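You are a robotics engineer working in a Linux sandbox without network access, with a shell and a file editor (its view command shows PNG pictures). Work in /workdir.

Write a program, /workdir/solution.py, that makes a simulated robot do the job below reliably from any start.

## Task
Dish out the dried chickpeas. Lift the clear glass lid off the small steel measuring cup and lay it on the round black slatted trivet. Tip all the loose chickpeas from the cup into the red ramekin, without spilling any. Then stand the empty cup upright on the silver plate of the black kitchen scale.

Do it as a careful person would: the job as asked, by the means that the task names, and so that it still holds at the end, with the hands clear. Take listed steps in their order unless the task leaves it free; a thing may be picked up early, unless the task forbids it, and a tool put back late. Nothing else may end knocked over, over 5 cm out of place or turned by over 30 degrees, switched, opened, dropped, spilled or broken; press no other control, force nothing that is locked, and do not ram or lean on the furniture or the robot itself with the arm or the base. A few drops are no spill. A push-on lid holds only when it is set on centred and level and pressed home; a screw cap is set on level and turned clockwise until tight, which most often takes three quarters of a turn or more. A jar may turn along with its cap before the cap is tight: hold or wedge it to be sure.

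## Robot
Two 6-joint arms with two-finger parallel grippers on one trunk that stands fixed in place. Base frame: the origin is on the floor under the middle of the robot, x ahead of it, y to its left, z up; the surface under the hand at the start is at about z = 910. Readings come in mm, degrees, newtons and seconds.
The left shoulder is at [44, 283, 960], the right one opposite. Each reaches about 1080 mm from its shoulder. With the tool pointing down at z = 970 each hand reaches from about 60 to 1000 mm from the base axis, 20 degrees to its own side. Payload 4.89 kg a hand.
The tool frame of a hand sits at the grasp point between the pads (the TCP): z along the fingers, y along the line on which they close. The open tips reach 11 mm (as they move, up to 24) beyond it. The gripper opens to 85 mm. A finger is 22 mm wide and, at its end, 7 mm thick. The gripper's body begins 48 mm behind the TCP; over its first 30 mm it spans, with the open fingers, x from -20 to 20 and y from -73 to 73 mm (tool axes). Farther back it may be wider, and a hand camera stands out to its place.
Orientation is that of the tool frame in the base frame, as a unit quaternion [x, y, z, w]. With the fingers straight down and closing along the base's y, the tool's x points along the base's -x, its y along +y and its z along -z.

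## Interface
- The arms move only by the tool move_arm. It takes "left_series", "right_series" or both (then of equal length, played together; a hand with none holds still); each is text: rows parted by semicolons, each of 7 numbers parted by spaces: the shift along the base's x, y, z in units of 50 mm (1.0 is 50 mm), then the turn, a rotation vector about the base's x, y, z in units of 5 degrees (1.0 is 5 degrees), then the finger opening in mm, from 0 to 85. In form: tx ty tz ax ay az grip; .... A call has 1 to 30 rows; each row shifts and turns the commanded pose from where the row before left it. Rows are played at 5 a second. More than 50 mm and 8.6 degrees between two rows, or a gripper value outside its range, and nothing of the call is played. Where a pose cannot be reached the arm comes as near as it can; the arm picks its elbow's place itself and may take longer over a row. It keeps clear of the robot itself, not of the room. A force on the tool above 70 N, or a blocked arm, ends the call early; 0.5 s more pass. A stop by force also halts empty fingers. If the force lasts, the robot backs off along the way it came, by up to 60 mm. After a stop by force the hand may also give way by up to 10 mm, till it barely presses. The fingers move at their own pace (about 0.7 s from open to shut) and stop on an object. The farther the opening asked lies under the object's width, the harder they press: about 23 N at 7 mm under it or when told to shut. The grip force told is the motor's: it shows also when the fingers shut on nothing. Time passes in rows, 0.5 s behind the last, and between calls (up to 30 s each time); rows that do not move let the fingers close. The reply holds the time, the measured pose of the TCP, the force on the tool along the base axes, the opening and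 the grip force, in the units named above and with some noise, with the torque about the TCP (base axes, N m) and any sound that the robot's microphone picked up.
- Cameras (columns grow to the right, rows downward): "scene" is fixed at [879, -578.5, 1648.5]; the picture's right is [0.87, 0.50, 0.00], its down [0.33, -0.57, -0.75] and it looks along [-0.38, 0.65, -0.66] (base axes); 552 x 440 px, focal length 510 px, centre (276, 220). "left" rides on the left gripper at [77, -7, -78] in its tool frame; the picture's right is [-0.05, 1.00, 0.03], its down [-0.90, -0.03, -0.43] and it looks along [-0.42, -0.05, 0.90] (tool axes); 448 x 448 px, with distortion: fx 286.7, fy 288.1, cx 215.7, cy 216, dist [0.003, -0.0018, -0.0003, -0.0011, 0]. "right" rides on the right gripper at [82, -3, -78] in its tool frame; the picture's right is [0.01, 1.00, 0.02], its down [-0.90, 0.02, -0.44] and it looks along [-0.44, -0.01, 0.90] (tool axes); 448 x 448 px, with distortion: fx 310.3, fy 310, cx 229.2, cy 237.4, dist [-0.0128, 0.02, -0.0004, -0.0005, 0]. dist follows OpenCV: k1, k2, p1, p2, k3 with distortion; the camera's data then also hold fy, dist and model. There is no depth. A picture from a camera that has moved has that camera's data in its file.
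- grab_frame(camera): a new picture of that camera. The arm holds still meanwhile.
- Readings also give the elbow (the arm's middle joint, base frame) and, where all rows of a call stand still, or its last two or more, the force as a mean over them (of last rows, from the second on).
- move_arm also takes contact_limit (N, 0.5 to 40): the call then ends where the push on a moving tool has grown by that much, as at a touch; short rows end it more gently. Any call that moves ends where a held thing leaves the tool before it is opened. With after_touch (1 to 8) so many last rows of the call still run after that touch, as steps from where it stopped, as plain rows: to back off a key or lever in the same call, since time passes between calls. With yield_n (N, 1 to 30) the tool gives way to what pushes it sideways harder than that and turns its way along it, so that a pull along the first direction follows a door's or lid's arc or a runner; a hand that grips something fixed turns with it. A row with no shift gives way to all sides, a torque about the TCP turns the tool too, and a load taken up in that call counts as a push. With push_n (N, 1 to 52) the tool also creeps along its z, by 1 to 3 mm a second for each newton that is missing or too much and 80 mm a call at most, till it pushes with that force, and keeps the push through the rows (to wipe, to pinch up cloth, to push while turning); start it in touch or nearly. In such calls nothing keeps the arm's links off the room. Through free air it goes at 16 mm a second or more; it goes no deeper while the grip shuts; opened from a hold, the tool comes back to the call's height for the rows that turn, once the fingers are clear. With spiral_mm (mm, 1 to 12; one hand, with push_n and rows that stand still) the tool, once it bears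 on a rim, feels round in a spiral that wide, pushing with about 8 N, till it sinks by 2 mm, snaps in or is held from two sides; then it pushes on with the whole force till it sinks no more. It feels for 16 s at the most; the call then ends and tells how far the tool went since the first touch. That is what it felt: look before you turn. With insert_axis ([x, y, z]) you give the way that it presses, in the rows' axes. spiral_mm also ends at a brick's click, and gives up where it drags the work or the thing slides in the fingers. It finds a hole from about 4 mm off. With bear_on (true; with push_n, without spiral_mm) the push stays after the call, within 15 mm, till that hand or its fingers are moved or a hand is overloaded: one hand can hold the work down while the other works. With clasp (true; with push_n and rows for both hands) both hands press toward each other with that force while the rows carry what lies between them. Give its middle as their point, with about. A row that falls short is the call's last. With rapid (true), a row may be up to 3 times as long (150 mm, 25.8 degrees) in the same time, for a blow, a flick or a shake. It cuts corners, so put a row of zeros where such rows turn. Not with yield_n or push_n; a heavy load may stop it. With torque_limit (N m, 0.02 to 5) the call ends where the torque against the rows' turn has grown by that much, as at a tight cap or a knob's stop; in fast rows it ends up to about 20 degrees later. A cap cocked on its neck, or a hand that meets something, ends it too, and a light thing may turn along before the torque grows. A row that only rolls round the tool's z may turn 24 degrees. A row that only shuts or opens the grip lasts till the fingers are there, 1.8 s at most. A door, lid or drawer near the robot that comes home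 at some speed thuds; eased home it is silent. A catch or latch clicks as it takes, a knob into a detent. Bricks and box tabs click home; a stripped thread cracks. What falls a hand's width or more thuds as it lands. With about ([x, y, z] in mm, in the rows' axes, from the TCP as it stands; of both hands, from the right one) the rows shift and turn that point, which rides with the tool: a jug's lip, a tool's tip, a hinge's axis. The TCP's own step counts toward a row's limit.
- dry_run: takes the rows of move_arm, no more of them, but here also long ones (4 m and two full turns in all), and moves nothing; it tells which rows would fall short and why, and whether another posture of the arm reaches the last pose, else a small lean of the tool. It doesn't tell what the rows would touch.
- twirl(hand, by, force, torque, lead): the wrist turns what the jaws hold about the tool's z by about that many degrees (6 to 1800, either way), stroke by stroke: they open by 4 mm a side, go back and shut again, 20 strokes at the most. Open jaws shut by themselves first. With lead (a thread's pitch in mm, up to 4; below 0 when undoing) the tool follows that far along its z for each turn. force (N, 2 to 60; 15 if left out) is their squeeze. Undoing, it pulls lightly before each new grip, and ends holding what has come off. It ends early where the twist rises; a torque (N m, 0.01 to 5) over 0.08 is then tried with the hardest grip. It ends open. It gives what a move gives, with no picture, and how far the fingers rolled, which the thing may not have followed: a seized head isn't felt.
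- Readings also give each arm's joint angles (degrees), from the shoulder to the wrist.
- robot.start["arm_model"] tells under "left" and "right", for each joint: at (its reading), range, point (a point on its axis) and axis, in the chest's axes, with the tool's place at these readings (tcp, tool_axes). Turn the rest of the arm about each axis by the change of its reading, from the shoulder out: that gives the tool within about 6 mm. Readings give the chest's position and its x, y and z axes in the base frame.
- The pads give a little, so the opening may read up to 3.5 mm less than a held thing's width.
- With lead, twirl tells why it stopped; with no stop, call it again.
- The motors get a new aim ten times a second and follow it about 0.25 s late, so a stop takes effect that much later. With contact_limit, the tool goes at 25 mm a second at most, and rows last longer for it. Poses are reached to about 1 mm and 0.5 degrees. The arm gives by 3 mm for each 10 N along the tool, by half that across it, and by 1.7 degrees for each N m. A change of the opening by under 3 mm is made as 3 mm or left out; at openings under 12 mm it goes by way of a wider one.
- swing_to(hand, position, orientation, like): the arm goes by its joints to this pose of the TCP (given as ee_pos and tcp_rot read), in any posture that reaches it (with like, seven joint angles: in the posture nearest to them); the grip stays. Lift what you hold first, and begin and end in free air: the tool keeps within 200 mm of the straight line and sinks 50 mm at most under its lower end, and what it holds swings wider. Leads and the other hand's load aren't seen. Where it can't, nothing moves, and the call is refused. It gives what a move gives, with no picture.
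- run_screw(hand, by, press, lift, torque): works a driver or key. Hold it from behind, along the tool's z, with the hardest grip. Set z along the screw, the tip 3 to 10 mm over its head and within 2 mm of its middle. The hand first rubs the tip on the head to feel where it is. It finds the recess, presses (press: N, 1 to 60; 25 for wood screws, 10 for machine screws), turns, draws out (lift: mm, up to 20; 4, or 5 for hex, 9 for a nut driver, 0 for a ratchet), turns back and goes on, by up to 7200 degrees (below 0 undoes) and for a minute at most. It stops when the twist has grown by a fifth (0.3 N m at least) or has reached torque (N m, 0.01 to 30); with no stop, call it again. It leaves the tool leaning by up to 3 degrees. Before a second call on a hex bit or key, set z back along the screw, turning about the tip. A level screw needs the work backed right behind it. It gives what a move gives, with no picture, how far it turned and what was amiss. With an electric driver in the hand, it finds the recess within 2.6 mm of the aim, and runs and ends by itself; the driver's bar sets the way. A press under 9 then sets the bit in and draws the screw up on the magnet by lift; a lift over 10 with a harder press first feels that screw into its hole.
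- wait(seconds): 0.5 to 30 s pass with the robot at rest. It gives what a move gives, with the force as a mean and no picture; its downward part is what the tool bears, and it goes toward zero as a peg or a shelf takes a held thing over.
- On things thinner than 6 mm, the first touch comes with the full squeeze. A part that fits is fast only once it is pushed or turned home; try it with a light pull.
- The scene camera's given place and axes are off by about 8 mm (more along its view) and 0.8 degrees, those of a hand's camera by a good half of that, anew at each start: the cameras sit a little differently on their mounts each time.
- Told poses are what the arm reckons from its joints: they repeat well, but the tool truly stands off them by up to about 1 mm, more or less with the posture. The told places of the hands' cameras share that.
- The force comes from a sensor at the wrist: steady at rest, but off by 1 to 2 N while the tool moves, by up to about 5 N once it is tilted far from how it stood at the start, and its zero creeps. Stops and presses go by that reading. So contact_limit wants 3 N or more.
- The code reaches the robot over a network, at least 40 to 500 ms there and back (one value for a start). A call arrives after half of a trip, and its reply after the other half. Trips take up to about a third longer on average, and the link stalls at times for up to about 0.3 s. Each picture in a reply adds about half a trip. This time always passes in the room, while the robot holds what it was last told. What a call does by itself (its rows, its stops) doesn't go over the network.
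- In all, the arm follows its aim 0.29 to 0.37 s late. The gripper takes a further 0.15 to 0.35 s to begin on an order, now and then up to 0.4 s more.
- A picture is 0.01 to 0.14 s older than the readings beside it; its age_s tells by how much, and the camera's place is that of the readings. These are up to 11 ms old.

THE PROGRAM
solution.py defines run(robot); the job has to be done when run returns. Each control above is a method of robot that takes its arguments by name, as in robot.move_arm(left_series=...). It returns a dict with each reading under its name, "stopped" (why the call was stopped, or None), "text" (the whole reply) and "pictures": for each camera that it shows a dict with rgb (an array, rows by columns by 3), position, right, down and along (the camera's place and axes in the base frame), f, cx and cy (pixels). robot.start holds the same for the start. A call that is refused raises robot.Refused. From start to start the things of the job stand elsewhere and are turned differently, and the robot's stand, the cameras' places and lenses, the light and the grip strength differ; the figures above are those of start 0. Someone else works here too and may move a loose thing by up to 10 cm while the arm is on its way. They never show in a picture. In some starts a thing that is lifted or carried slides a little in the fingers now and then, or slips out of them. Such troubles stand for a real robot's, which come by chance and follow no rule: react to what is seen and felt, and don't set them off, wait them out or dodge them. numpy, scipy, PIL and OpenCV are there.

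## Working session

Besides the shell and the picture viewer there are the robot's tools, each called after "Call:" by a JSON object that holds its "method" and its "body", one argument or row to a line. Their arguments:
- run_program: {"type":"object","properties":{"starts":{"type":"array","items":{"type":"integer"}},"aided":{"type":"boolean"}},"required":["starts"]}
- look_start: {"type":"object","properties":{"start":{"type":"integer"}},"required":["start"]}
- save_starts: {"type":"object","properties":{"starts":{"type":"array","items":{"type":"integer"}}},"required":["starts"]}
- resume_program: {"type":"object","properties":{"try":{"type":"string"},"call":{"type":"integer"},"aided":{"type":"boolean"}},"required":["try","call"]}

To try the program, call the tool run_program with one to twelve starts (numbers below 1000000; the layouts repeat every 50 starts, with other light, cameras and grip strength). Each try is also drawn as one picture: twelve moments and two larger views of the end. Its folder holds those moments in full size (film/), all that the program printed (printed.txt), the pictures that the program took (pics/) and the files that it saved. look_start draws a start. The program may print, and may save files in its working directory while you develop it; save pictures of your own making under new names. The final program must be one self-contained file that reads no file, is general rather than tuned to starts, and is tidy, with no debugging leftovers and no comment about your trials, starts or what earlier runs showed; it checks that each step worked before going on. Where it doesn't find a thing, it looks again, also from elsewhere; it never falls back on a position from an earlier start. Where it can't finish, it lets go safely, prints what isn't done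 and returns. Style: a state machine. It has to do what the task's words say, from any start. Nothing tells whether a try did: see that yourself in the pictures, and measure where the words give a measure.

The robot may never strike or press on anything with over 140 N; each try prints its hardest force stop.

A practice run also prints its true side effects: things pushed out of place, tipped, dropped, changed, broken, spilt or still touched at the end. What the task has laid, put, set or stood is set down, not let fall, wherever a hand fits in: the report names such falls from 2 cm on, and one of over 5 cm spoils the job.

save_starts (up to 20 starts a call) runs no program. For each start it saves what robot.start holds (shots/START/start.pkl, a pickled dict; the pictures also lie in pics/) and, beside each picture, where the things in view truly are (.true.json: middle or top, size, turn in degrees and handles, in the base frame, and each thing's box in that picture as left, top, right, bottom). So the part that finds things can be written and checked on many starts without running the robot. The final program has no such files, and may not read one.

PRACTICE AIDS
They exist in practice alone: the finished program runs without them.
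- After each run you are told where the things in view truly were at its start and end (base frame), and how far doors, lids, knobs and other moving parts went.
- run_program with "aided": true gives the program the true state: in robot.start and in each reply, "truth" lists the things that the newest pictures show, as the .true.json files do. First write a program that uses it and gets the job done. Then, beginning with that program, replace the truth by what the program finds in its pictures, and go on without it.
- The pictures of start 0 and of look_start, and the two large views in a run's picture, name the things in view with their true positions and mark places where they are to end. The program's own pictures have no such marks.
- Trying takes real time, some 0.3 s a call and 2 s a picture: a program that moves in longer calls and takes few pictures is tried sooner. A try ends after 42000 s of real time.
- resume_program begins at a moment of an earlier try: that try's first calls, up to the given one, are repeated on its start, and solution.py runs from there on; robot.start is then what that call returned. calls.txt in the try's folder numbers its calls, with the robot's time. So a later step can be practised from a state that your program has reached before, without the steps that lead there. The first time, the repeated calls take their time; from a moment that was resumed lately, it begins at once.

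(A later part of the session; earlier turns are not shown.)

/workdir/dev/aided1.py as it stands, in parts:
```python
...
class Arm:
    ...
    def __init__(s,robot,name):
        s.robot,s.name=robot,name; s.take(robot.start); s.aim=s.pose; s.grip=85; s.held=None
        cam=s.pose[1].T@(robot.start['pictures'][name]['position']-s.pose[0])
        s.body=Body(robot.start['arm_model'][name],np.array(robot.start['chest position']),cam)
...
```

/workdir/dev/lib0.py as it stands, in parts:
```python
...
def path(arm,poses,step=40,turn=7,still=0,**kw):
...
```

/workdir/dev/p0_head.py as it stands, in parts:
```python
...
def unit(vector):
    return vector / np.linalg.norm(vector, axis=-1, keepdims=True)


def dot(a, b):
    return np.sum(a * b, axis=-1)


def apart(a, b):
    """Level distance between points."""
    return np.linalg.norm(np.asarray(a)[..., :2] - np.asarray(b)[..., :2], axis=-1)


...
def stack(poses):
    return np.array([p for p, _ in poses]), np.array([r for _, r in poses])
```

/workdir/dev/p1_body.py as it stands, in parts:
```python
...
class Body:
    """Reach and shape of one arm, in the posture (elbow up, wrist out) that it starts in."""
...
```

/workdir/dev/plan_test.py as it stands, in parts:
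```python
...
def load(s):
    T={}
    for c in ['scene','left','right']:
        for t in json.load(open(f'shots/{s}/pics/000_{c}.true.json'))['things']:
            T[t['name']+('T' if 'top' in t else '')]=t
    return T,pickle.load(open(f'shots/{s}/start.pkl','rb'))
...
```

View /workdir/v/a.png

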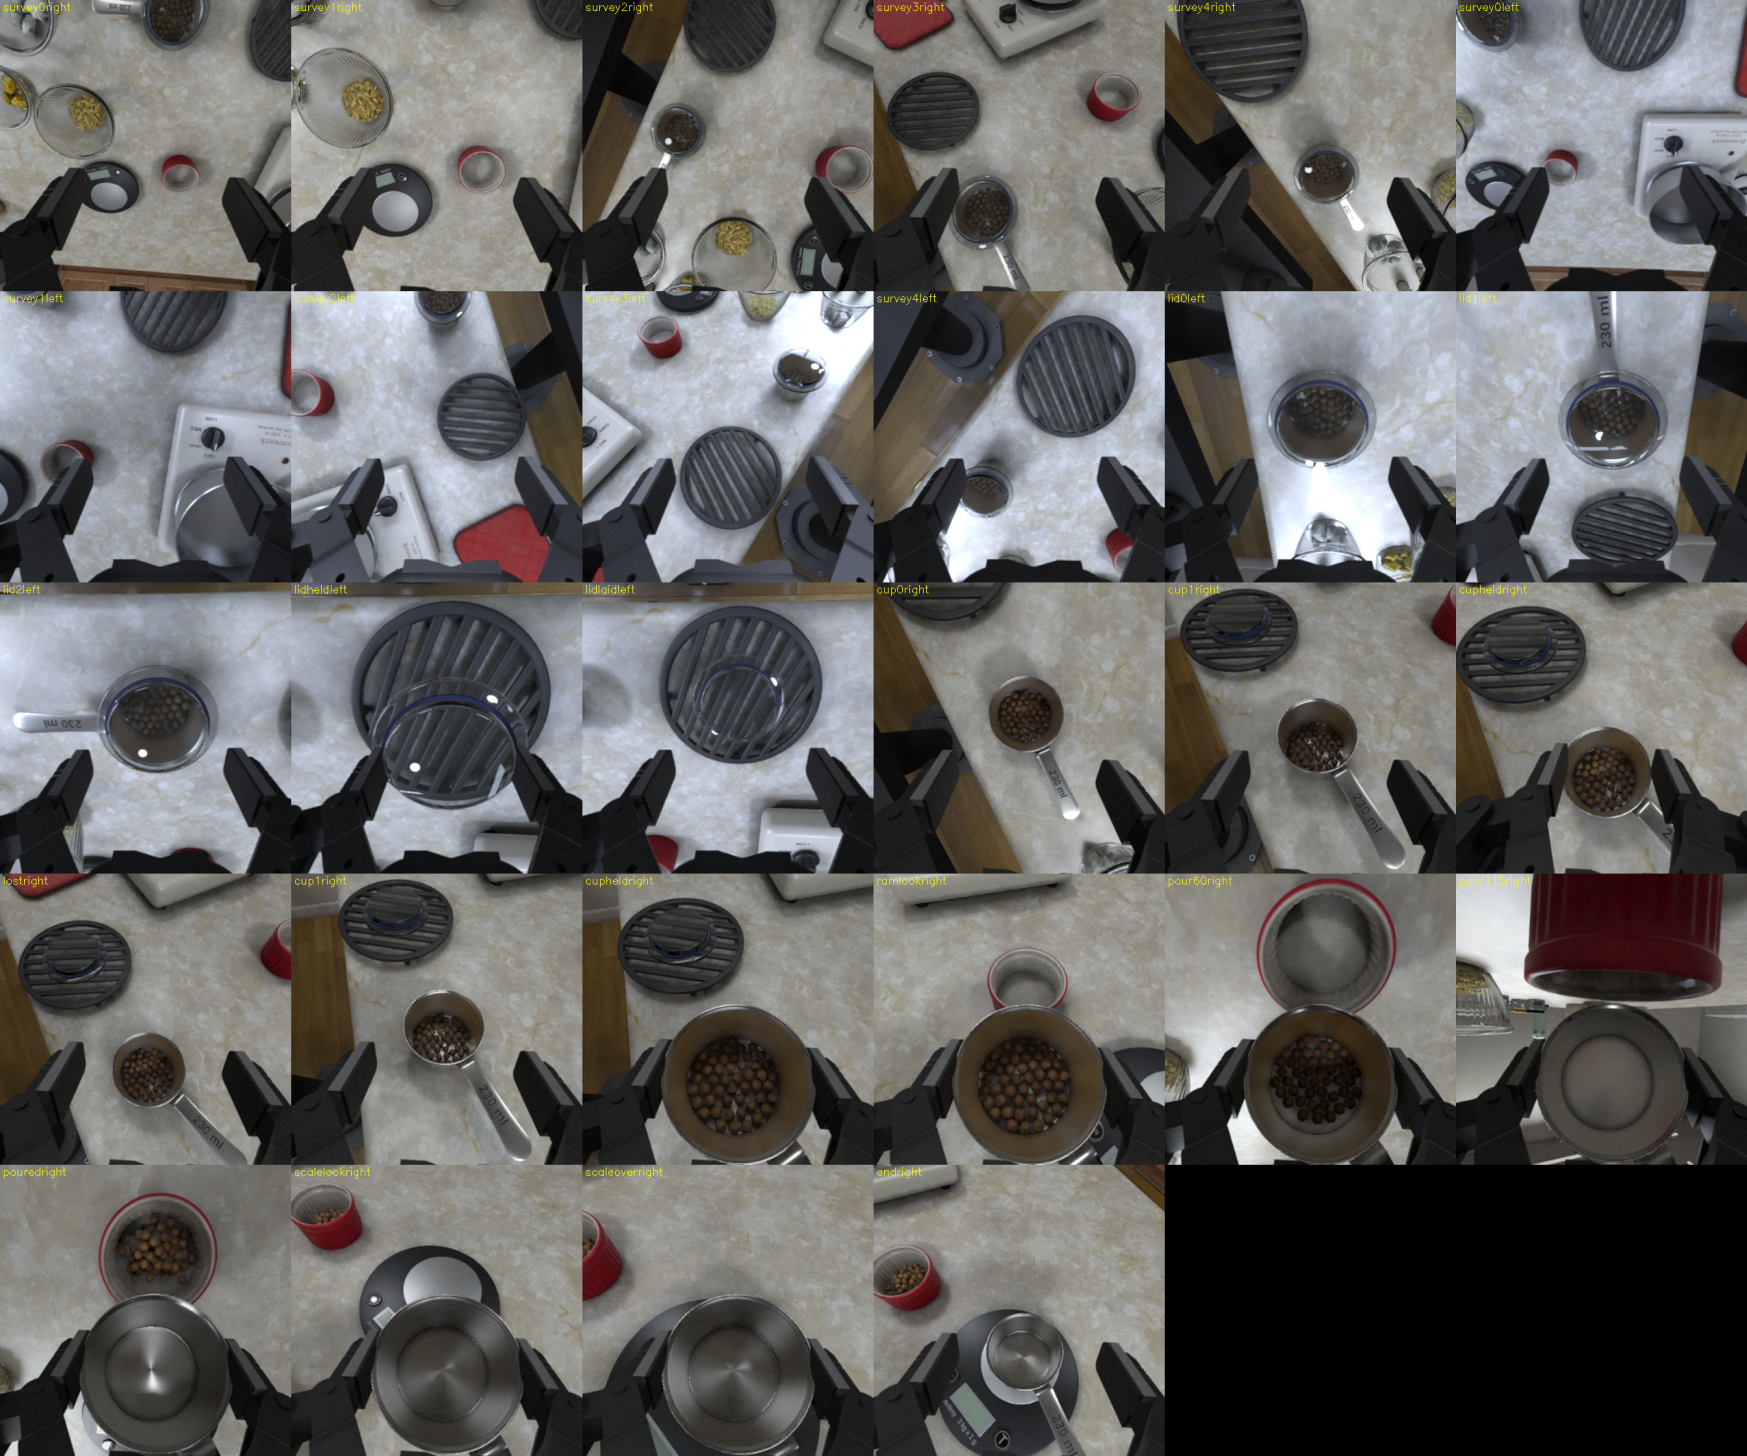

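```bash
cd /workdir; cat > dev/p2_cam.py <<'E'
# ---------------------------------------------------------------------------- cameras

class Mount:
    """How far a hand camera truly sits off its told place: turn and shift in its own axes."""

    def __init__(self):
        self.error = np.zeros(6)


class Shot:
    """A hand camera's picture, with what is needed to look up points of the room in it."""

    def __init__(self, picture, mount, tool, load=None):
        self.mount, self.tool = mount, tool
        self.rgb = picture["rgb"].astype(np.float32)
        self.told_place = np.array(picture["position"], float)
        self.told_axes = np.array([picture[key] for key in ("right", "down", "along")], float).T
        self.focal = np.array([picture["f"], picture.get("fy", picture["f"])], float)
        self.middle = np.array([picture["cx"], picture["cy"]], float)
        self.dist = np.array(picture.get("dist", np.zeros(5)), float)
        self.light = np.log(cv2.GaussianBlur(self.rgb, (0, 0), 0.7) + 12)
        self.grey = self.light.mean(axis=2)
        self.free = np.ones(self.grey.shape, np.float32)
        self.hide(Body.GRIPPER)
        self.past_fingers = self.free.copy()
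        if load is not None:
            self.hide(load)

    def frame(self, error=None):
        error = self.mount.error if error is None else error
        return (self.told_place + self.told_axes @ error[3:],
                self.told_axes @ Rotation.from_rotvec(error[:3], degrees=True).as_matrix())

    @property
    def place(self):
        return self.frame()[0]

    def project(self, points):
        place, axes = self.frame()
        local = (points - place) @ axes
        x, y = (np.clip(local[..., i] / np.maximum(local[..., 2], 1), -1.5, 1.5) for i in (0, 1))
        k1, k2, p1, p2, k3 = self.dist
        square = np.minimum(x * x + y * y, 2)
        gain = 1 + square * (k1 + square * (k2 + square * k3))
        bent = np.stack([x * gain + 2 * p1 * x * y + p2 * (square + 2 * x * x),
                         y * gain + 2 * p2 * x * y + p1 * (square + 2 * y * y)], axis=-1)
        return bent * self.focal + self.middle

    def hide(self, balls):
        """Mark the pixels behind these balls (tool frame) as showing nothing of the room."""
        angles = np.linspace(0, 2 * np.pi, 24)[:, None]
        for ball in balls:
            centre = self.tool[0] + self.tool[1] @ ball[:3]
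            side = unit(np.cross(centre - self.place, self.told_axes[:, 0]))
            other = unit(np.cross(centre - self.place, side))
            outline = centre + (ball[3] + 4) * (np.cos(angles) * side + np.sin(angles) * other)
            cv2.fillPoly(self.free, [self.project(outline).round().astype(np.int32)], 0)

    def sample(self, points, *layers):
        """The values of each layer (an array as large as the picture) at a grid of points."""
        pixels = self.project(points).astype(np.float32)
        return [cv2.remap(layer, pixels, None, cv2.INTER_LINEAR) for layer in layers]


class Chart:
    """A level grid: its rows run along the base's x, its columns along y."""

    def __init__(self, cell, low=(240, -520), high=(1120, 560)):
        self.cell, self.low = cell, np.array(low, float)
        self.xy = np.stack(np.meshgrid(*(np.arange(a, b, cell, dtype=float)
                                         for a, b in zip(low, high)), indexing="ij"), axis=-1)

    def points(self, z):
        return np.dstack([self.xy, np.full(self.xy.shape[:2], z)])

    def draw(self, shot, z, layer):
        """The shot as seen from straight above if all it shows lay at that height; and its mask."""
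        values, free = shot.sample(self.points(z), layer, shot.free)
        return values, cv2.erode((free > 0.99).astype(np.uint8), np.ones((5, 5), np.uint8)) > 0

    def pattern(self, shot, z):
        """The fine pattern of the drawn shot, without its lighting; and its mask."""
        grey, seen = self.draw(shot, z, shot.grey)
        weight = seen.astype(np.float32)
        fine, coarse = (cv2.GaussianBlur(grey * weight, (0, 0), width / self.cell)
                        / (cv2.GaussianBlur(weight, (0, 0), width / self.cell) + 1e-6)
                        for width in (1.3, 5.0))
        return (fine - coarse) * weight, seen


def match_counter(shots, level, cell, search):
    """Spots of the counter's pattern seen twice: (shot, shot, ray, ray), rays in camera axes."""
    chart = Chart(cell)
    half, slack = int(22 / cell), int(np.ceil(search / cell))
    box = np.ones((2 * half + 1,) * 2, np.uint8)
    patterns, usable = [], []
    for shot in shots:
        pattern, seen = chart.pattern(shot, level)
        plain = seen & (np.abs(pattern) < 0.15) & (apart(chart.xy, shot.place) < 450)
        patterns.append(np.clip(pattern, -0.06, 0.06))
        usable.append(cv2.erode(plain.astype(np.uint8), box) > 0)
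    lattice = np.zeros_like(usable[0])
    edge = half + slack
    lattice[edge:-edge - 1:half, edge:-edge - 1:half] = True
    matches = []
    for a, b in combinations(range(len(shots)), 2):
        frames = shots[a].frame(), shots[b].frame()
        for i, j in np.argwhere(lattice & usable[a] & usable[b]):
            fit = cv2.matchTemplate(patterns[b][i - edge:i + edge + 1, j - edge:j + edge + 1],
                                    patterns[a][i - half:i + half + 1, j - half:j + half + 1],
                                    cv2.TM_CCOEFF_NORMED)
            k, m = np.unravel_index(fit.argmax(), fit.shape)
            if fit[k, m] < 0.55 or min(k, m) == 0 or max(k, m) == 2 * slack:
                continue
            shift = cell * (np.array([k + summit(*fit[k - 1:k + 2, m]),
                                      m + summit(*fit[k, m - 1:m + 2])]) - slack)
            spots = np.append(chart.xy[i, j], level), np.append(chart.xy[i, j] + shift, level)
            matches.append((a, b, *((spot - place) @ axes
                                    for spot, (place, axes) in zip(spots, frames))))
    return matches


def summit(before, at, after):
    """Where a parabola through three evenly spaced values peaks, from the middle one."""
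    return 0.5 * (after - before) / max(2 * at - before - after, 1e-9)


def calibrate(shots, level):
    """Set the mounts' errors so that all shots agree on the counter; return its height, or None."""
    mounts = list(dict.fromkeys(shot.mount for shot in shots))
    owner = [mounts.index(shot.mount) for shot in shots]
    spread = np.concatenate([np.tile([0.5] * 3 + [4.0] * 3, len(mounts)),
                             np.tile([0.04] * 3 + [0.35] * 3, len(shots))])

    def misfit(values):
        errors = values[1:].reshape(-1, 6)
        places, axes = stack([shot.frame(errors[owner[k]] + errors[len(mounts) + k])
                              for k, shot in enumerate(shots)])
        spots = []
        for index, rays in ((first, first_rays), (second, second_rays)):
            ways = np.einsum("nij,nj->ni", axes[index], rays)
            spots.append(places[index] + ways * ((values[0] - places[index, 2]) / ways[:, 2])[:, None])
        return (spots[0] - spots[1])[:, :2]

    values = np.append(level, np.zeros(len(spread)))
    for cell, search, tolerances in ((2.0, 32, (16, 8, 4, 2)), (1.25, 5, (2, 1, 0.6))):
        matches = match_counter(shots, values[0], cell, search)
        if len(matches) < 80:
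            return None
        first, second, first_rays, second_rays = (np.array(column) for column in zip(*matches))
        for tolerance in tolerances:
            weight = 1 / tolerance / (1 + dot(misfit(values), misfit(values)) / tolerance ** 2)
            values = least_squares(
                lambda v: np.append(misfit(v) * weight[:, None], v[1:] / spread), values,
                x_scale=np.append(5.0, spread), method="lm", max_nfev=3 * (len(values) + 1)).x
        for mount, error in zip(mounts, values[1:].reshape(-1, 6)):
            mount.error = error
    agreed = np.linalg.norm(misfit(values), axis=1) < 1.0
    counts = np.bincount(np.append(first[agreed], second[agreed]), minlength=len(shots))
    tied = np.bincount(owner, counts >= 10)
    STAT.append((len(matches), agreed.mean().round(2), np.median(np.linalg.norm(misfit(values), axis=1)).round(2), counts, (values[1:]/spread)[12:].std().round(2)))  # DEBUG
    return values[0] if agreed.mean() > 0.5 and tied.min() >= 3 else None


E
cat > dev/common.py <<'E'
import pickle,glob,sys,time,os
STAT=[]
for f in sorted(glob.glob('/workdir/dev/p[0-9]_*.py')): exec(compile(open(f).read(),f,'exec'))
sys.path.insert(0,'/workdir/dev'); from mont import mont
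np.set_printoptions(suppress=True,linewidth=200,precision=2)
def TT(tr): return {t['name']+('T' if 'top' in t else ''):t for t in tr}
def loadlog(run):
    L=pickle.load(open(run+'/log.pkl','rb')); M={'left':Mount(),'right':Mount()}; S=[]
    for tag,name,pic,pose,gap,tr in L:
        s=Shot(pic,M[name],pose); s.tag,s.name,s.T,s.gap=tag,name,TT(tr),gap; S.append(s)
    lv=None
    if os.path.exists(f'dev/cal/{os.path.basename(run)}.pkl'):
        lv,M['left'].error,M['right'].error=pickle.load(open(f'dev/cal/{os.path.basename(run)}.pkl','rb'))
    return S,M,lv
RUNS=sorted(glob.glob('runs/00[45]_*'),key=lambda r:int(r.split('start')[1]))
E
mkdir -p dev/cal; cat > dev/t_cal.py <<'E'
exec(open('dev/common.py').read())
for run in RUNS:
    S,M,_=loadlog(run); t=time.time()
    for m in M.values(): m.error=np.zeros(6)
    lv=calibrate([s for s in S if s.tag.startswith('survey')],910.)
    T=S[0].T; z=np.mean([T['glass jar lid']['centre'][2]-60.8,T['ramekin']['centre'][2]-23,T['scale plateT']['top'][2]-19.8,T['trivetT']['top'][2]-18.2,T['ramekin']['foot_top_z'][0]])
    print(run[-7:],lv and round(lv-z,2),M['left'].error,M['right'].error,*STAT[-1],'%.1fs'%(time.time()-t))
    pickle.dump((lv,M['left'].error,M['right'].error),open(f'dev/cal/{os.path.basename(run)}.pkl','wb'))
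E
python3 dev/t_cal.py
```

```text
_start1 0.07 [-0.8  -0.06  0.15 -0.57 -1.04 13.2 ] [ 0.17 -0.58 -0.14 -0.8  -0.15 -3.44] 5512 0.93 0.15 [1042 1095 1107 1183  728 1280 1151 1126  999  587] 0.71 4.6s
_start2 1.2 [ 0.14  0.31 -0.24 -4.75  1.76  2.07] [-0.12  0.12  0.19  1.86  0.65 -2.67] 4395 0.93 0.2 [ 866  829  818  936  544 1049  973  966  741  450] 0.55 3.4s
_start3 0.01 [ 0.37 -0.4  -0.32  0.86 -0.33  7.08] [ 0.3  -0.01 -0.43  1.14 -1.08 -9.93] 4925 0.97 0.14 [1094 1047 1146  990  866 1122  868  922  929  614] 0.42 3.5s
_start4 1.06 [ 0.38 -0.26  0.07  1.72 -0.37 -0.32] [ 0.15 -0.42 -0.13  3.77  3.84 -5.3 ] 5578 0.96 0.16 [1064 1000 1219 1091  886 1339 1233 1156 1128  572] 0.41 3.8s
_start5 0.09 [ 0.08 -0.11  0.06  1.32  2.33  0.17] [-0.31 -0.19 -0.04  3.4  -4.71 -1.3 ] 5512 0.96 0.13 [1053  989 1239 1157  623 1376 1315 1190 1147  517] 0.49 3.7s
_start6 0.5 [-0.11 -0.21  0.2  -3.41  0.02 -8.12] [-0.33 -0.42  0.36 -0.89 -0.01 -1.91] 4598 0.96 0.12 [ 834  836 1001  868  558 1200 1121 1096  957  403] 0.55 3.2s
_start7 -1.09 [ -0.21  -0.    -0.22   4.76   0.2  -11.4 ] [-0.31  0.11 -0.34 -3.59 -4.73  2.35] 4028 0.97 0.15 [ 775  717  810  921  489 1070  826  848  793  571] 0.47 3.1s
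_start8 1.14 [ 0.18 -0.39  0.    4.37 -0.6  -1.92] [-0.23 -0.18  0.2   4.09 -2.21  4.22] 4698 0.96 0.15 [ 803  697  952  967  639 1195 1187 1029  897  630] 0.4 3.5s
_start9 -0.12 [ 0.21  0.13  0.07  4.3  -0.34 -2.48] [-0.42  0.01  0.06  4.92  0.92  0.24] 4894 0.96 0.12 [1030 1005 1157  896  783 1142 1060  940  852  529] 0.4 3.9s
start10 0.62 [-0.08  0.45  0.09 -5.26  0.85 -2.81] [-0.09 -0.09 -0.08  1.    0.39 -1.88] 3253 0.94 0.16 [578 471 603 717 313 908 830 760 662 290] 0.33 3.0s
start11 0.41 [-0.14  0.27  0.16 -1.33  1.09  2.82] [-0.28  0.12 -0.14  1.31  1.4   2.15] 3824 0.94 0.14 [662 569 773 750 447 951 871 929 751 469] 0.44 3.4s
start13 1.22 [-0.17 -0.28  0.07 -4.36 -2.16 -2.16] [ -0.32  -0.25   0.27  -0.82  -4.27 -11.33] 2645 0.93 0.15 [542 453 554 611 154 761 710 530 411 192] 0.75 2.6s
start16 -0.2 [ 0.12 -0.05 -0.66 -1.65  3.29  2.69] [ 0.3  -0.14 -0.23 -3.89  1.83  7.66] 5748 0.97 0.17 [1205 1206 1154 1141  728 1395 1274 1280 1149  606] 0.64 4.3s
start19 -0.13 [-0.06  0.47  0.28  2.85 -1.92 11.41] [  0.06   0.62   0.17 -10.74   0.76   7.47] 3239 0.95 0.17 [590 558 747 678 319 816 771 680 751 232] 0.76 2.9s
```

```bash
cd /workdir; ls; ls dev dev/cal runs; cat dev/p0_head.py dev/p1_body.py
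```

```text
dev
pics
runs
shots
solution.py
start0
v
dev:
aided1.py
cal
cam0.py
common.py
lib0.py
mont.py
p0_head.py
p1_body.py
p2_cam.py
plan_test.py
stats0.py
t_cal.py

dev/cal:
004_start1.pkl
004_start5.pkl
005_start10.pkl
005_start11.pkl
005_start13.pkl
005_start16.pkl
005_start19.pkl
005_start2.pkl
005_start3.pkl
005_start4.pkl
005_start6.pkl
005_start7.pkl
005_start8.pkl
005_start9.pkl

runs:
002_start0
003_start0
004_start1
004_start5
005_start10
005_start11
005_start13
005_start16
005_start19
005_start2
005_start3
005_start4
005_start6
005_start7
005_start8
005_start9
"""Dish out the chickpeas: lid onto the trivet, chickpeas into the ramekin, cup onto the scale.

Lengths are in mm, angles in degrees; a pose is a (position, rotation matrix) pair in the base
frame. The job itself is the state machine in class Job at the end of the file.
"""
from dataclasses import dataclass, replace
from itertools import combinations

import cv2
import numpy as np
from scipy import ndimage
from scipy.optimize import least_squares, minimize
from scipy.spatial.transform import Rotation

UP = np.array([0.0, 0.0, 1.0])
DOWN = np.diag([-1.0, 1.0, -1.0])       # fingers down, closing along y
OPEN = 85.0


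# ---------------------------------------------------------------------------- geometry

def turn(axis, angle):
    """Rotation matrix (or a stack of them) about the base's 'x', 'y' or 'z'."""
    angle = np.asarray(angle, float)
    vectors = np.radians(angle).reshape(-1, 1) * np.eye(3)["xyz".index(axis)]
    return Rotation.from_rotvec(vectors).as_matrix().reshape(angle.shape + (3, 3))


def heading(angle):
    """Level unit vector(s) at that angle from the base's x."""
    return turn("z", angle)[..., 0]


def bearing(vector):
    return np.degrees(np.arctan2(vector[1], vector[0]))


def unit(vector):
    return vector / np.linalg.norm(vector, axis=-1, keepdims=True)


def dot(a, b):
    return np.sum(a * b, axis=-1)


def apart(a, b):
    """Level distance between points."""
    return np.linalg.norm(np.asarray(a)[..., :2] - np.asarray(b)[..., :2], axis=-1)


def turn_between(first, second):
    """Rotation vector, in degrees, that takes one orientation to the other."""
    return Rotation.from_matrix(second @ first.T).as_rotvec(degrees=True)


def subdivide(poses, step, swing):
    """The poses after the first, with more put in so that no step is longer than given."""
    fine = []
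    for (p0, r0), (p1, r1) in zip(poses, poses[1:]):
        spin = turn_between(r0, r1)
        count = int(np.ceil(max(np.linalg.norm(p1 - p0) / step, np.linalg.norm(spin) / swing, 1e-9)))
        for part in np.arange(1, count + 1) / count:
            fine.append((p0 + part * (p1 - p0),
                         Rotation.from_rotvec(part * spin, degrees=True).as_matrix() @ r0))
    return fine


def stack(poses):
    return np.array([p for p, _ in poses]), np.array([r for _, r in poses])


# ---------------------------------------------------------------------------- the arm's body

class Body:
    """Reach and shape of one arm, in the posture (elbow up, wrist out) that it starts in."""

    # Balls that cover the gripper: x, y, z in the tool frame, and radius.
    GRIPPER = np.array([(0, side * y, z, r) for side in (-1, 1) for y, z, r in
                        [(46, 3, 11), (48, -15, 13), (54, -36, 18), (56, -56, 20), (50, -76, 22),
                         (28, -60, 20)]] +
                       [(0, 0, z, r) for z, r in
                        [(-100, 38), (-130, 42), (-165, 42), (-200, 42), (-235, 42), (-262, 42)]],
                       float)

    def __init__(self, model, chest, camera):
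        points = np.array(model["point"]) + chest
        tcp, along = np.array(model["tcp"]) + chest, np.array(model["tool_axes"][2])
        across = np.array(model["axis"][1])
        self.base = points[0]
        self.hand = (tcp - points[5]) @ along
        wrist = tcp - self.hand * along
        self.offset = (wrist - self.base) @ across
        self.link = np.linalg.norm(wrist - points[5])
        self.upper, self.fore = (np.linalg.norm(np.cross(points[i + 1] - points[i], across))
                                 for i in (2, 3))
        self.balls = np.vstack([self.GRIPPER, [*(camera + [5, 0, -11]), 29],
                                [*(camera + [-25, 0, -32]), 20]])

    def solve(self, positions, rotations):
        """For stacked poses: whether each is in reach, the wrist's roll, and balls on the links."""
        along = rotations[:, :, 2]
        wrist = positions - self.hand * along
        spoke = wrist - self.base
        pan = (np.arctan2(spoke[:, 1], spoke[:, 0])
               - np.arcsin(np.clip(self.offset / apart(wrist, self.base), -1, 1)))
        out, across = heading(np.degrees(pan)), heading(np.degrees(pan) + 90)
        link = unit(np.cross(along, across))
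        knee = wrist - self.link * link
        radial, height = dot(knee - self.base, out), knee[:, 2] - self.base[2]
        bend = np.arccos(np.clip((radial ** 2 + height ** 2 - self.upper ** 2 - self.fore ** 2)
                                 / (2 * self.upper * self.fore), -1, 1))
        lean = (np.arctan2(radial, height)
                - np.arctan2(self.fore * np.sin(bend), self.upper + self.fore * np.cos(bend)))
        roll = np.degrees(np.arctan2(dot(rotations[:, :, 1], link), -dot(rotations[:, :, 0], link)))
        reached = ((bend > np.radians(14)) & (bend < np.radians(155)) & (np.abs(roll) < 170)
                   & (np.abs(dot(along, across)) < 0.95))
        elbow = self.base + self.upper * (np.sin(lean)[:, None] * out + np.cos(lean)[:, None] * UP)
        end = knee - self.offset * across
        centres = ([end + part * (elbow - end) for part in np.linspace(0.1, 0.9, 9)]
                   + [end + length * across for length in (-15, 20, 55, 90, 125)]
                   + [knee + length * link for length in (-20, 20, 60)])
        return reached, roll, np.stack(centres, axis=1)

    def clearance(self, positions, rotations, room, load=None):
        """For stacked poses: the gap between arm (with its load) and room, -inf out of reach."""
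        reached, roll, links = self.solve(positions, rotations)
        balls = self.balls if load is None else np.vstack([self.balls, load])
        centres = positions[:, None] + np.einsum("nij,kj->nki", rotations, balls[:, :3])
        gap = np.minimum((room.distance(centres) - balls[:, 3]).min(axis=1),
                         room.distance(links).min(axis=1) - 46)
        return np.where(reached, gap, -np.inf), roll
```

```bash
cd /workdir; cat dev/p2_cam.py dev/common.py dev/t_cal.py dev/mont.py
```

```text
# ---------------------------------------------------------------------------- cameras

class Mount:
    """How far a hand camera truly sits off its told place: turn and shift in its own axes."""

    def __init__(self):
        self.error = np.zeros(6)


class Shot:
    """A hand camera's picture, with what is needed to look up points of the room in it."""

    def __init__(self, picture, mount, tool, load=None):
        self.mount, self.tool = mount, tool
        self.rgb = picture["rgb"].astype(np.float32)
        self.told_place = np.array(picture["position"], float)
        self.told_axes = np.array([picture[key] for key in ("right", "down", "along")], float).T
        self.focal = np.array([picture["f"], picture.get("fy", picture["f"])], float)
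        self.middle = np.array([picture["cx"], picture["cy"]], float)
        self.dist = np.array(picture.get("dist", np.zeros(5)), float)
        self.light = np.log(cv2.GaussianBlur(self.rgb, (0, 0), 0.7) + 12)
        self.grey = self.light.mean(axis=2)
        self.free = np.ones(self.grey.shape, np.float32)
        self.hide(Body.GRIPPER)
        self.past_fingers = self.free.copy()
        if load is not None:
            self.hide(load)

    def frame(self, error=None):
        error = self.mount.error if error is None else error
        return (self.told_place + self.told_axes @ error[3:],
                self.told_axes @ Rotation.from_rotvec(error[:3], degrees=True).as_matrix())

    @property
    def place(self):
        return self.frame()[0]

    def project(self, points):
        place, axes = self.frame()
        local = (points - place) @ axes
        x, y = (np.clip(local[..., i] / np.maximum(local[..., 2], 1), -1.5, 1.5) for i in (0, 1))
        k1, k2, p1, p2, k3 = self.dist
        square = np.minimum(x * x + y * y, 2)
        gain = 1 + square * (k1 + square * (k2 + square * k3))
        bent = np.stack([x * gain + 2 * p1 * x * y + p2 * (square + 2 * x * x),
                         y * gain + 2 * p2 * x * y + p1 * (square + 2 * y * y)], axis=-1)
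        return bent * self.focal + self.middle

    def hide(self, balls):
        """Mark the pixels behind these balls (tool frame) as showing nothing of the room."""
        angles = np.linspace(0, 2 * np.pi, 24)[:, None]
        for ball in balls:
            centre = self.tool[0] + self.tool[1] @ ball[:3]
            side = unit(np.cross(centre - self.place, self.told_axes[:, 0]))
            other = unit(np.cross(centre - self.place, side))
            outline = centre + (ball[3] + 4) * (np.cos(angles) * side + np.sin(angles) * other)
            cv2.fillPoly(self.free, [self.project(outline).round().astype(np.int32)], 0)

    def sample(self, points, *layers):
        """The values of each layer (an array as large as the picture) at a grid of points."""
        pixels = self.project(points).astype(np.float32)
        return [cv2.remap(layer, pixels, None, cv2.INTER_LINEAR) for layer in layers]


class Chart:
    """A level grid: its rows run along the base's x, its columns along y."""

    def __init__(self, cell, low=(240, -520), high=(1120, 560)):
        self.cell, self.low = cell, np.array(low, float)
        self.xy = np.stack(np.meshgrid(*(np.arange(a, b, cell, dtype=float)
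                                         for a, b in zip(low, high)), indexing="ij"), axis=-1)

    def points(self, z):
        return np.dstack([self.xy, np.full(self.xy.shape[:2], z)])

    def draw(self, shot, z, layer):
        """The shot as seen from straight above if all it shows lay at that height; and its mask."""
        values, free = shot.sample(self.points(z), layer, shot.free)
        return values, cv2.erode((free > 0.99).astype(np.uint8), np.ones((5, 5), np.uint8)) > 0

    def pattern(self, shot, z):
        """The fine pattern of the drawn shot, without its lighting; and its mask."""
        grey, seen = self.draw(shot, z, shot.grey)
        weight = seen.astype(np.float32)
        fine, coarse = (cv2.GaussianBlur(grey * weight, (0, 0), width / self.cell)
                        / (cv2.GaussianBlur(weight, (0, 0), width / self.cell) + 1e-6)
                        for width in (1.3, 5.0))
        return (fine - coarse) * weight, seen


def match_counter(shots, level, cell, search):
    """Spots of the counter's pattern seen twice: (shot, shot, ray, ray), rays in camera axes."""
    chart = Chart(cell)
    half, slack = int(22 / cell), int(np.ceil(search / cell))
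    box = np.ones((2 * half + 1,) * 2, np.uint8)
    patterns, usable = [], []
    for shot in shots:
        pattern, seen = chart.pattern(shot, level)
        plain = seen & (np.abs(pattern) < 0.15) & (apart(chart.xy, shot.place) < 450)
        patterns.append(np.clip(pattern, -0.06, 0.06))
        usable.append(cv2.erode(plain.astype(np.uint8), box) > 0)
    lattice = np.zeros_like(usable[0])
    edge = half + slack
    lattice[edge:-edge - 1:half, edge:-edge - 1:half] = True
    matches = []
    for a, b in combinations(range(len(shots)), 2):
        frames = shots[a].frame(), shots[b].frame()
        for i, j in np.argwhere(lattice & usable[a] & usable[b]):
            fit = cv2.matchTemplate(patterns[b][i - edge:i + edge + 1, j - edge:j + edge + 1],
                                    patterns[a][i - half:i + half + 1, j - half:j + half + 1],
                                    cv2.TM_CCOEFF_NORMED)
            k, m = np.unravel_index(fit.argmax(), fit.shape)
            if fit[k, m] < 0.55 or min(k, m) == 0 or max(k, m) == 2 * slack:
                continue
            shift = cell * (np.array([k + summit(*fit[k - 1:k + 2, m]),
                                      m + summit(*fit[k, m - 1:m + 2])]) - slack)
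            spots = np.append(chart.xy[i, j], level), np.append(chart.xy[i, j] + shift, level)
            matches.append((a, b, *((spot - place) @ axes
                                    for spot, (place, axes) in zip(spots, frames))))
    return matches


def summit(before, at, after):
    """Where a parabola through three evenly spaced values peaks, from the middle one."""
    return 0.5 * (after - before) / max(2 * at - before - after, 1e-9)


def calibrate(shots, level):
    """Set the mounts' errors so that all shots agree on the counter; return its height, or None."""
    mounts = list(dict.fromkeys(shot.mount for shot in shots))
    owner = [mounts.index(shot.mount) for shot in shots]
    spread = np.concatenate([np.tile([0.5] * 3 + [4.0] * 3, len(mounts)),
                             np.tile([0.04] * 3 + [0.35] * 3, len(shots))])

    def misfit(values):
        errors = values[1:].reshape(-1, 6)
        places, axes = stack([shot.frame(errors[owner[k]] + errors[len(mounts) + k])
                              for k, shot in enumerate(shots)])
        spots = []
        for index, rays in ((first, first_rays), (second, second_rays)):
            ways = np.einsum("nij,nj->ni", axes[index], rays)
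            spots.append(places[index] + ways * ((values[0] - places[index, 2]) / ways[:, 2])[:, None])
        return (spots[0] - spots[1])[:, :2]

    values = np.append(level, np.zeros(len(spread)))
    for cell, search, tolerances in ((2.0, 32, (16, 8, 4, 2)), (1.25, 5, (2, 1, 0.6))):
        matches = match_counter(shots, values[0], cell, search)
        if len(matches) < 80:
            return None
        first, second, first_rays, second_rays = (np.array(column) for column in zip(*matches))
        for tolerance in tolerances:
            weight = 1 / tolerance / (1 + dot(misfit(values), misfit(values)) / tolerance ** 2)
            values = least_squares(
                lambda v: np.append(misfit(v) * weight[:, None], v[1:] / spread), values,
                x_scale=np.append(5.0, spread), method="lm", max_nfev=3 * (len(values) + 1)).x
        for mount, error in zip(mounts, values[1:].reshape(-1, 6)):
            mount.error = error
    agreed = np.linalg.norm(misfit(values), axis=1) < 1.0
    counts = np.bincount(np.append(first[agreed], second[agreed]), minlength=len(shots))
    tied = np.bincount(owner, counts >= 10)
    STAT.append((len(matches), agreed.mean().round(2), np.median(np.linalg.norm(misfit(values), axis=1)).round(2), counts, (values[1:]/spread)[12:].std().round(2)))  # DEBUG
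    return values[0] if agreed.mean() > 0.5 and tied.min() >= 3 else None


import pickle,glob,sys,time,os
STAT=[]
for f in sorted(glob.glob('/workdir/dev/p[0-9]_*.py')): exec(compile(open(f).read(),f,'exec'))
sys.path.insert(0,'/workdir/dev'); from mont import mont
np.set_printoptions(suppress=True,linewidth=200,precision=2)
def TT(tr): return {t['name']+('T' if 'top' in t else ''):t for t in tr}
def loadlog(run):
    L=pickle.load(open(run+'/log.pkl','rb')); M={'left':Mount(),'right':Mount()}; S=[]
    for tag,name,pic,pose,gap,tr in L:
        s=Shot(pic,M[name],pose); s.tag,s.name,s.T,s.gap=tag,name,TT(tr),gap; S.append(s)
    lv=None
    if os.path.exists(f'dev/cal/{os.path.basename(run)}.pkl'):
        lv,M['left'].error,M['right'].error=pickle.load(open(f'dev/cal/{os.path.basename(run)}.pkl','rb'))
    return S,M,lv
RUNS=sorted(glob.glob('runs/00[45]_*'),key=lambda r:int(r.split('start')[1]))
exec(open('dev/common.py').read())
for run in RUNS:
    S,M,_=loadlog(run); t=time.time()
    for m in M.values(): m.error=np.zeros(6)
    lv=calibrate([s for s in S if s.tag.startswith('survey')],910.)
    T=S[0].T; z=np.mean([T['glass jar lid']['centre'][2]-60.8,T['ramekin']['centre'][2]-23,T['scale plateT']['top'][2]-19.8,T['trivetT']['top'][2]-18.2,T['ramekin']['foot_top_z'][0]])
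    print(run[-7:],lv and round(lv-z,2),M['left'].error,M['right'].error,*STAT[-1],'%.1fs'%(time.time()-t))
    pickle.dump((lv,M['left'].error,M['right'].error),open(f'dev/cal/{os.path.basename(run)}.pkl','wb'))
import sys,cv2,numpy as np
def mont(ims,cols,out,scale=1,labels=None):
    h=max(i.shape[0] for i in ims); w=max(i.shape[1] for i in ims)
    rows=(len(ims)+cols-1)//cols
    M=np.zeros((rows*h,cols*w,3),np.uint8)
    for k,i in enumerate(ims):
        i=i.copy()
        if labels: cv2.putText(i,str(labels[k]),(4,16),0,0.55,(0,255,255),1)
        M[k//cols*h:k//cols*h+i.shape[0],k%cols*w:k%cols*w+i.shape[1]]=i
    if scale!=1: M=cv2.resize(M,None,fx=scale,fy=scale,interpolation=cv2.INTER_AREA if scale<1 else cv2.INTER_CUBIC)
    cv2.imwrite(out,M)
if __name__=='__main__':
    out=sys.argv[1]; cols=int(sys.argv[2]); sc=float(sys.argv[3])
    mont([cv2.imread(f) for f in sys.argv[4:]],cols,out,sc,[f[-28:] for f in sys.argv[4:]])
```

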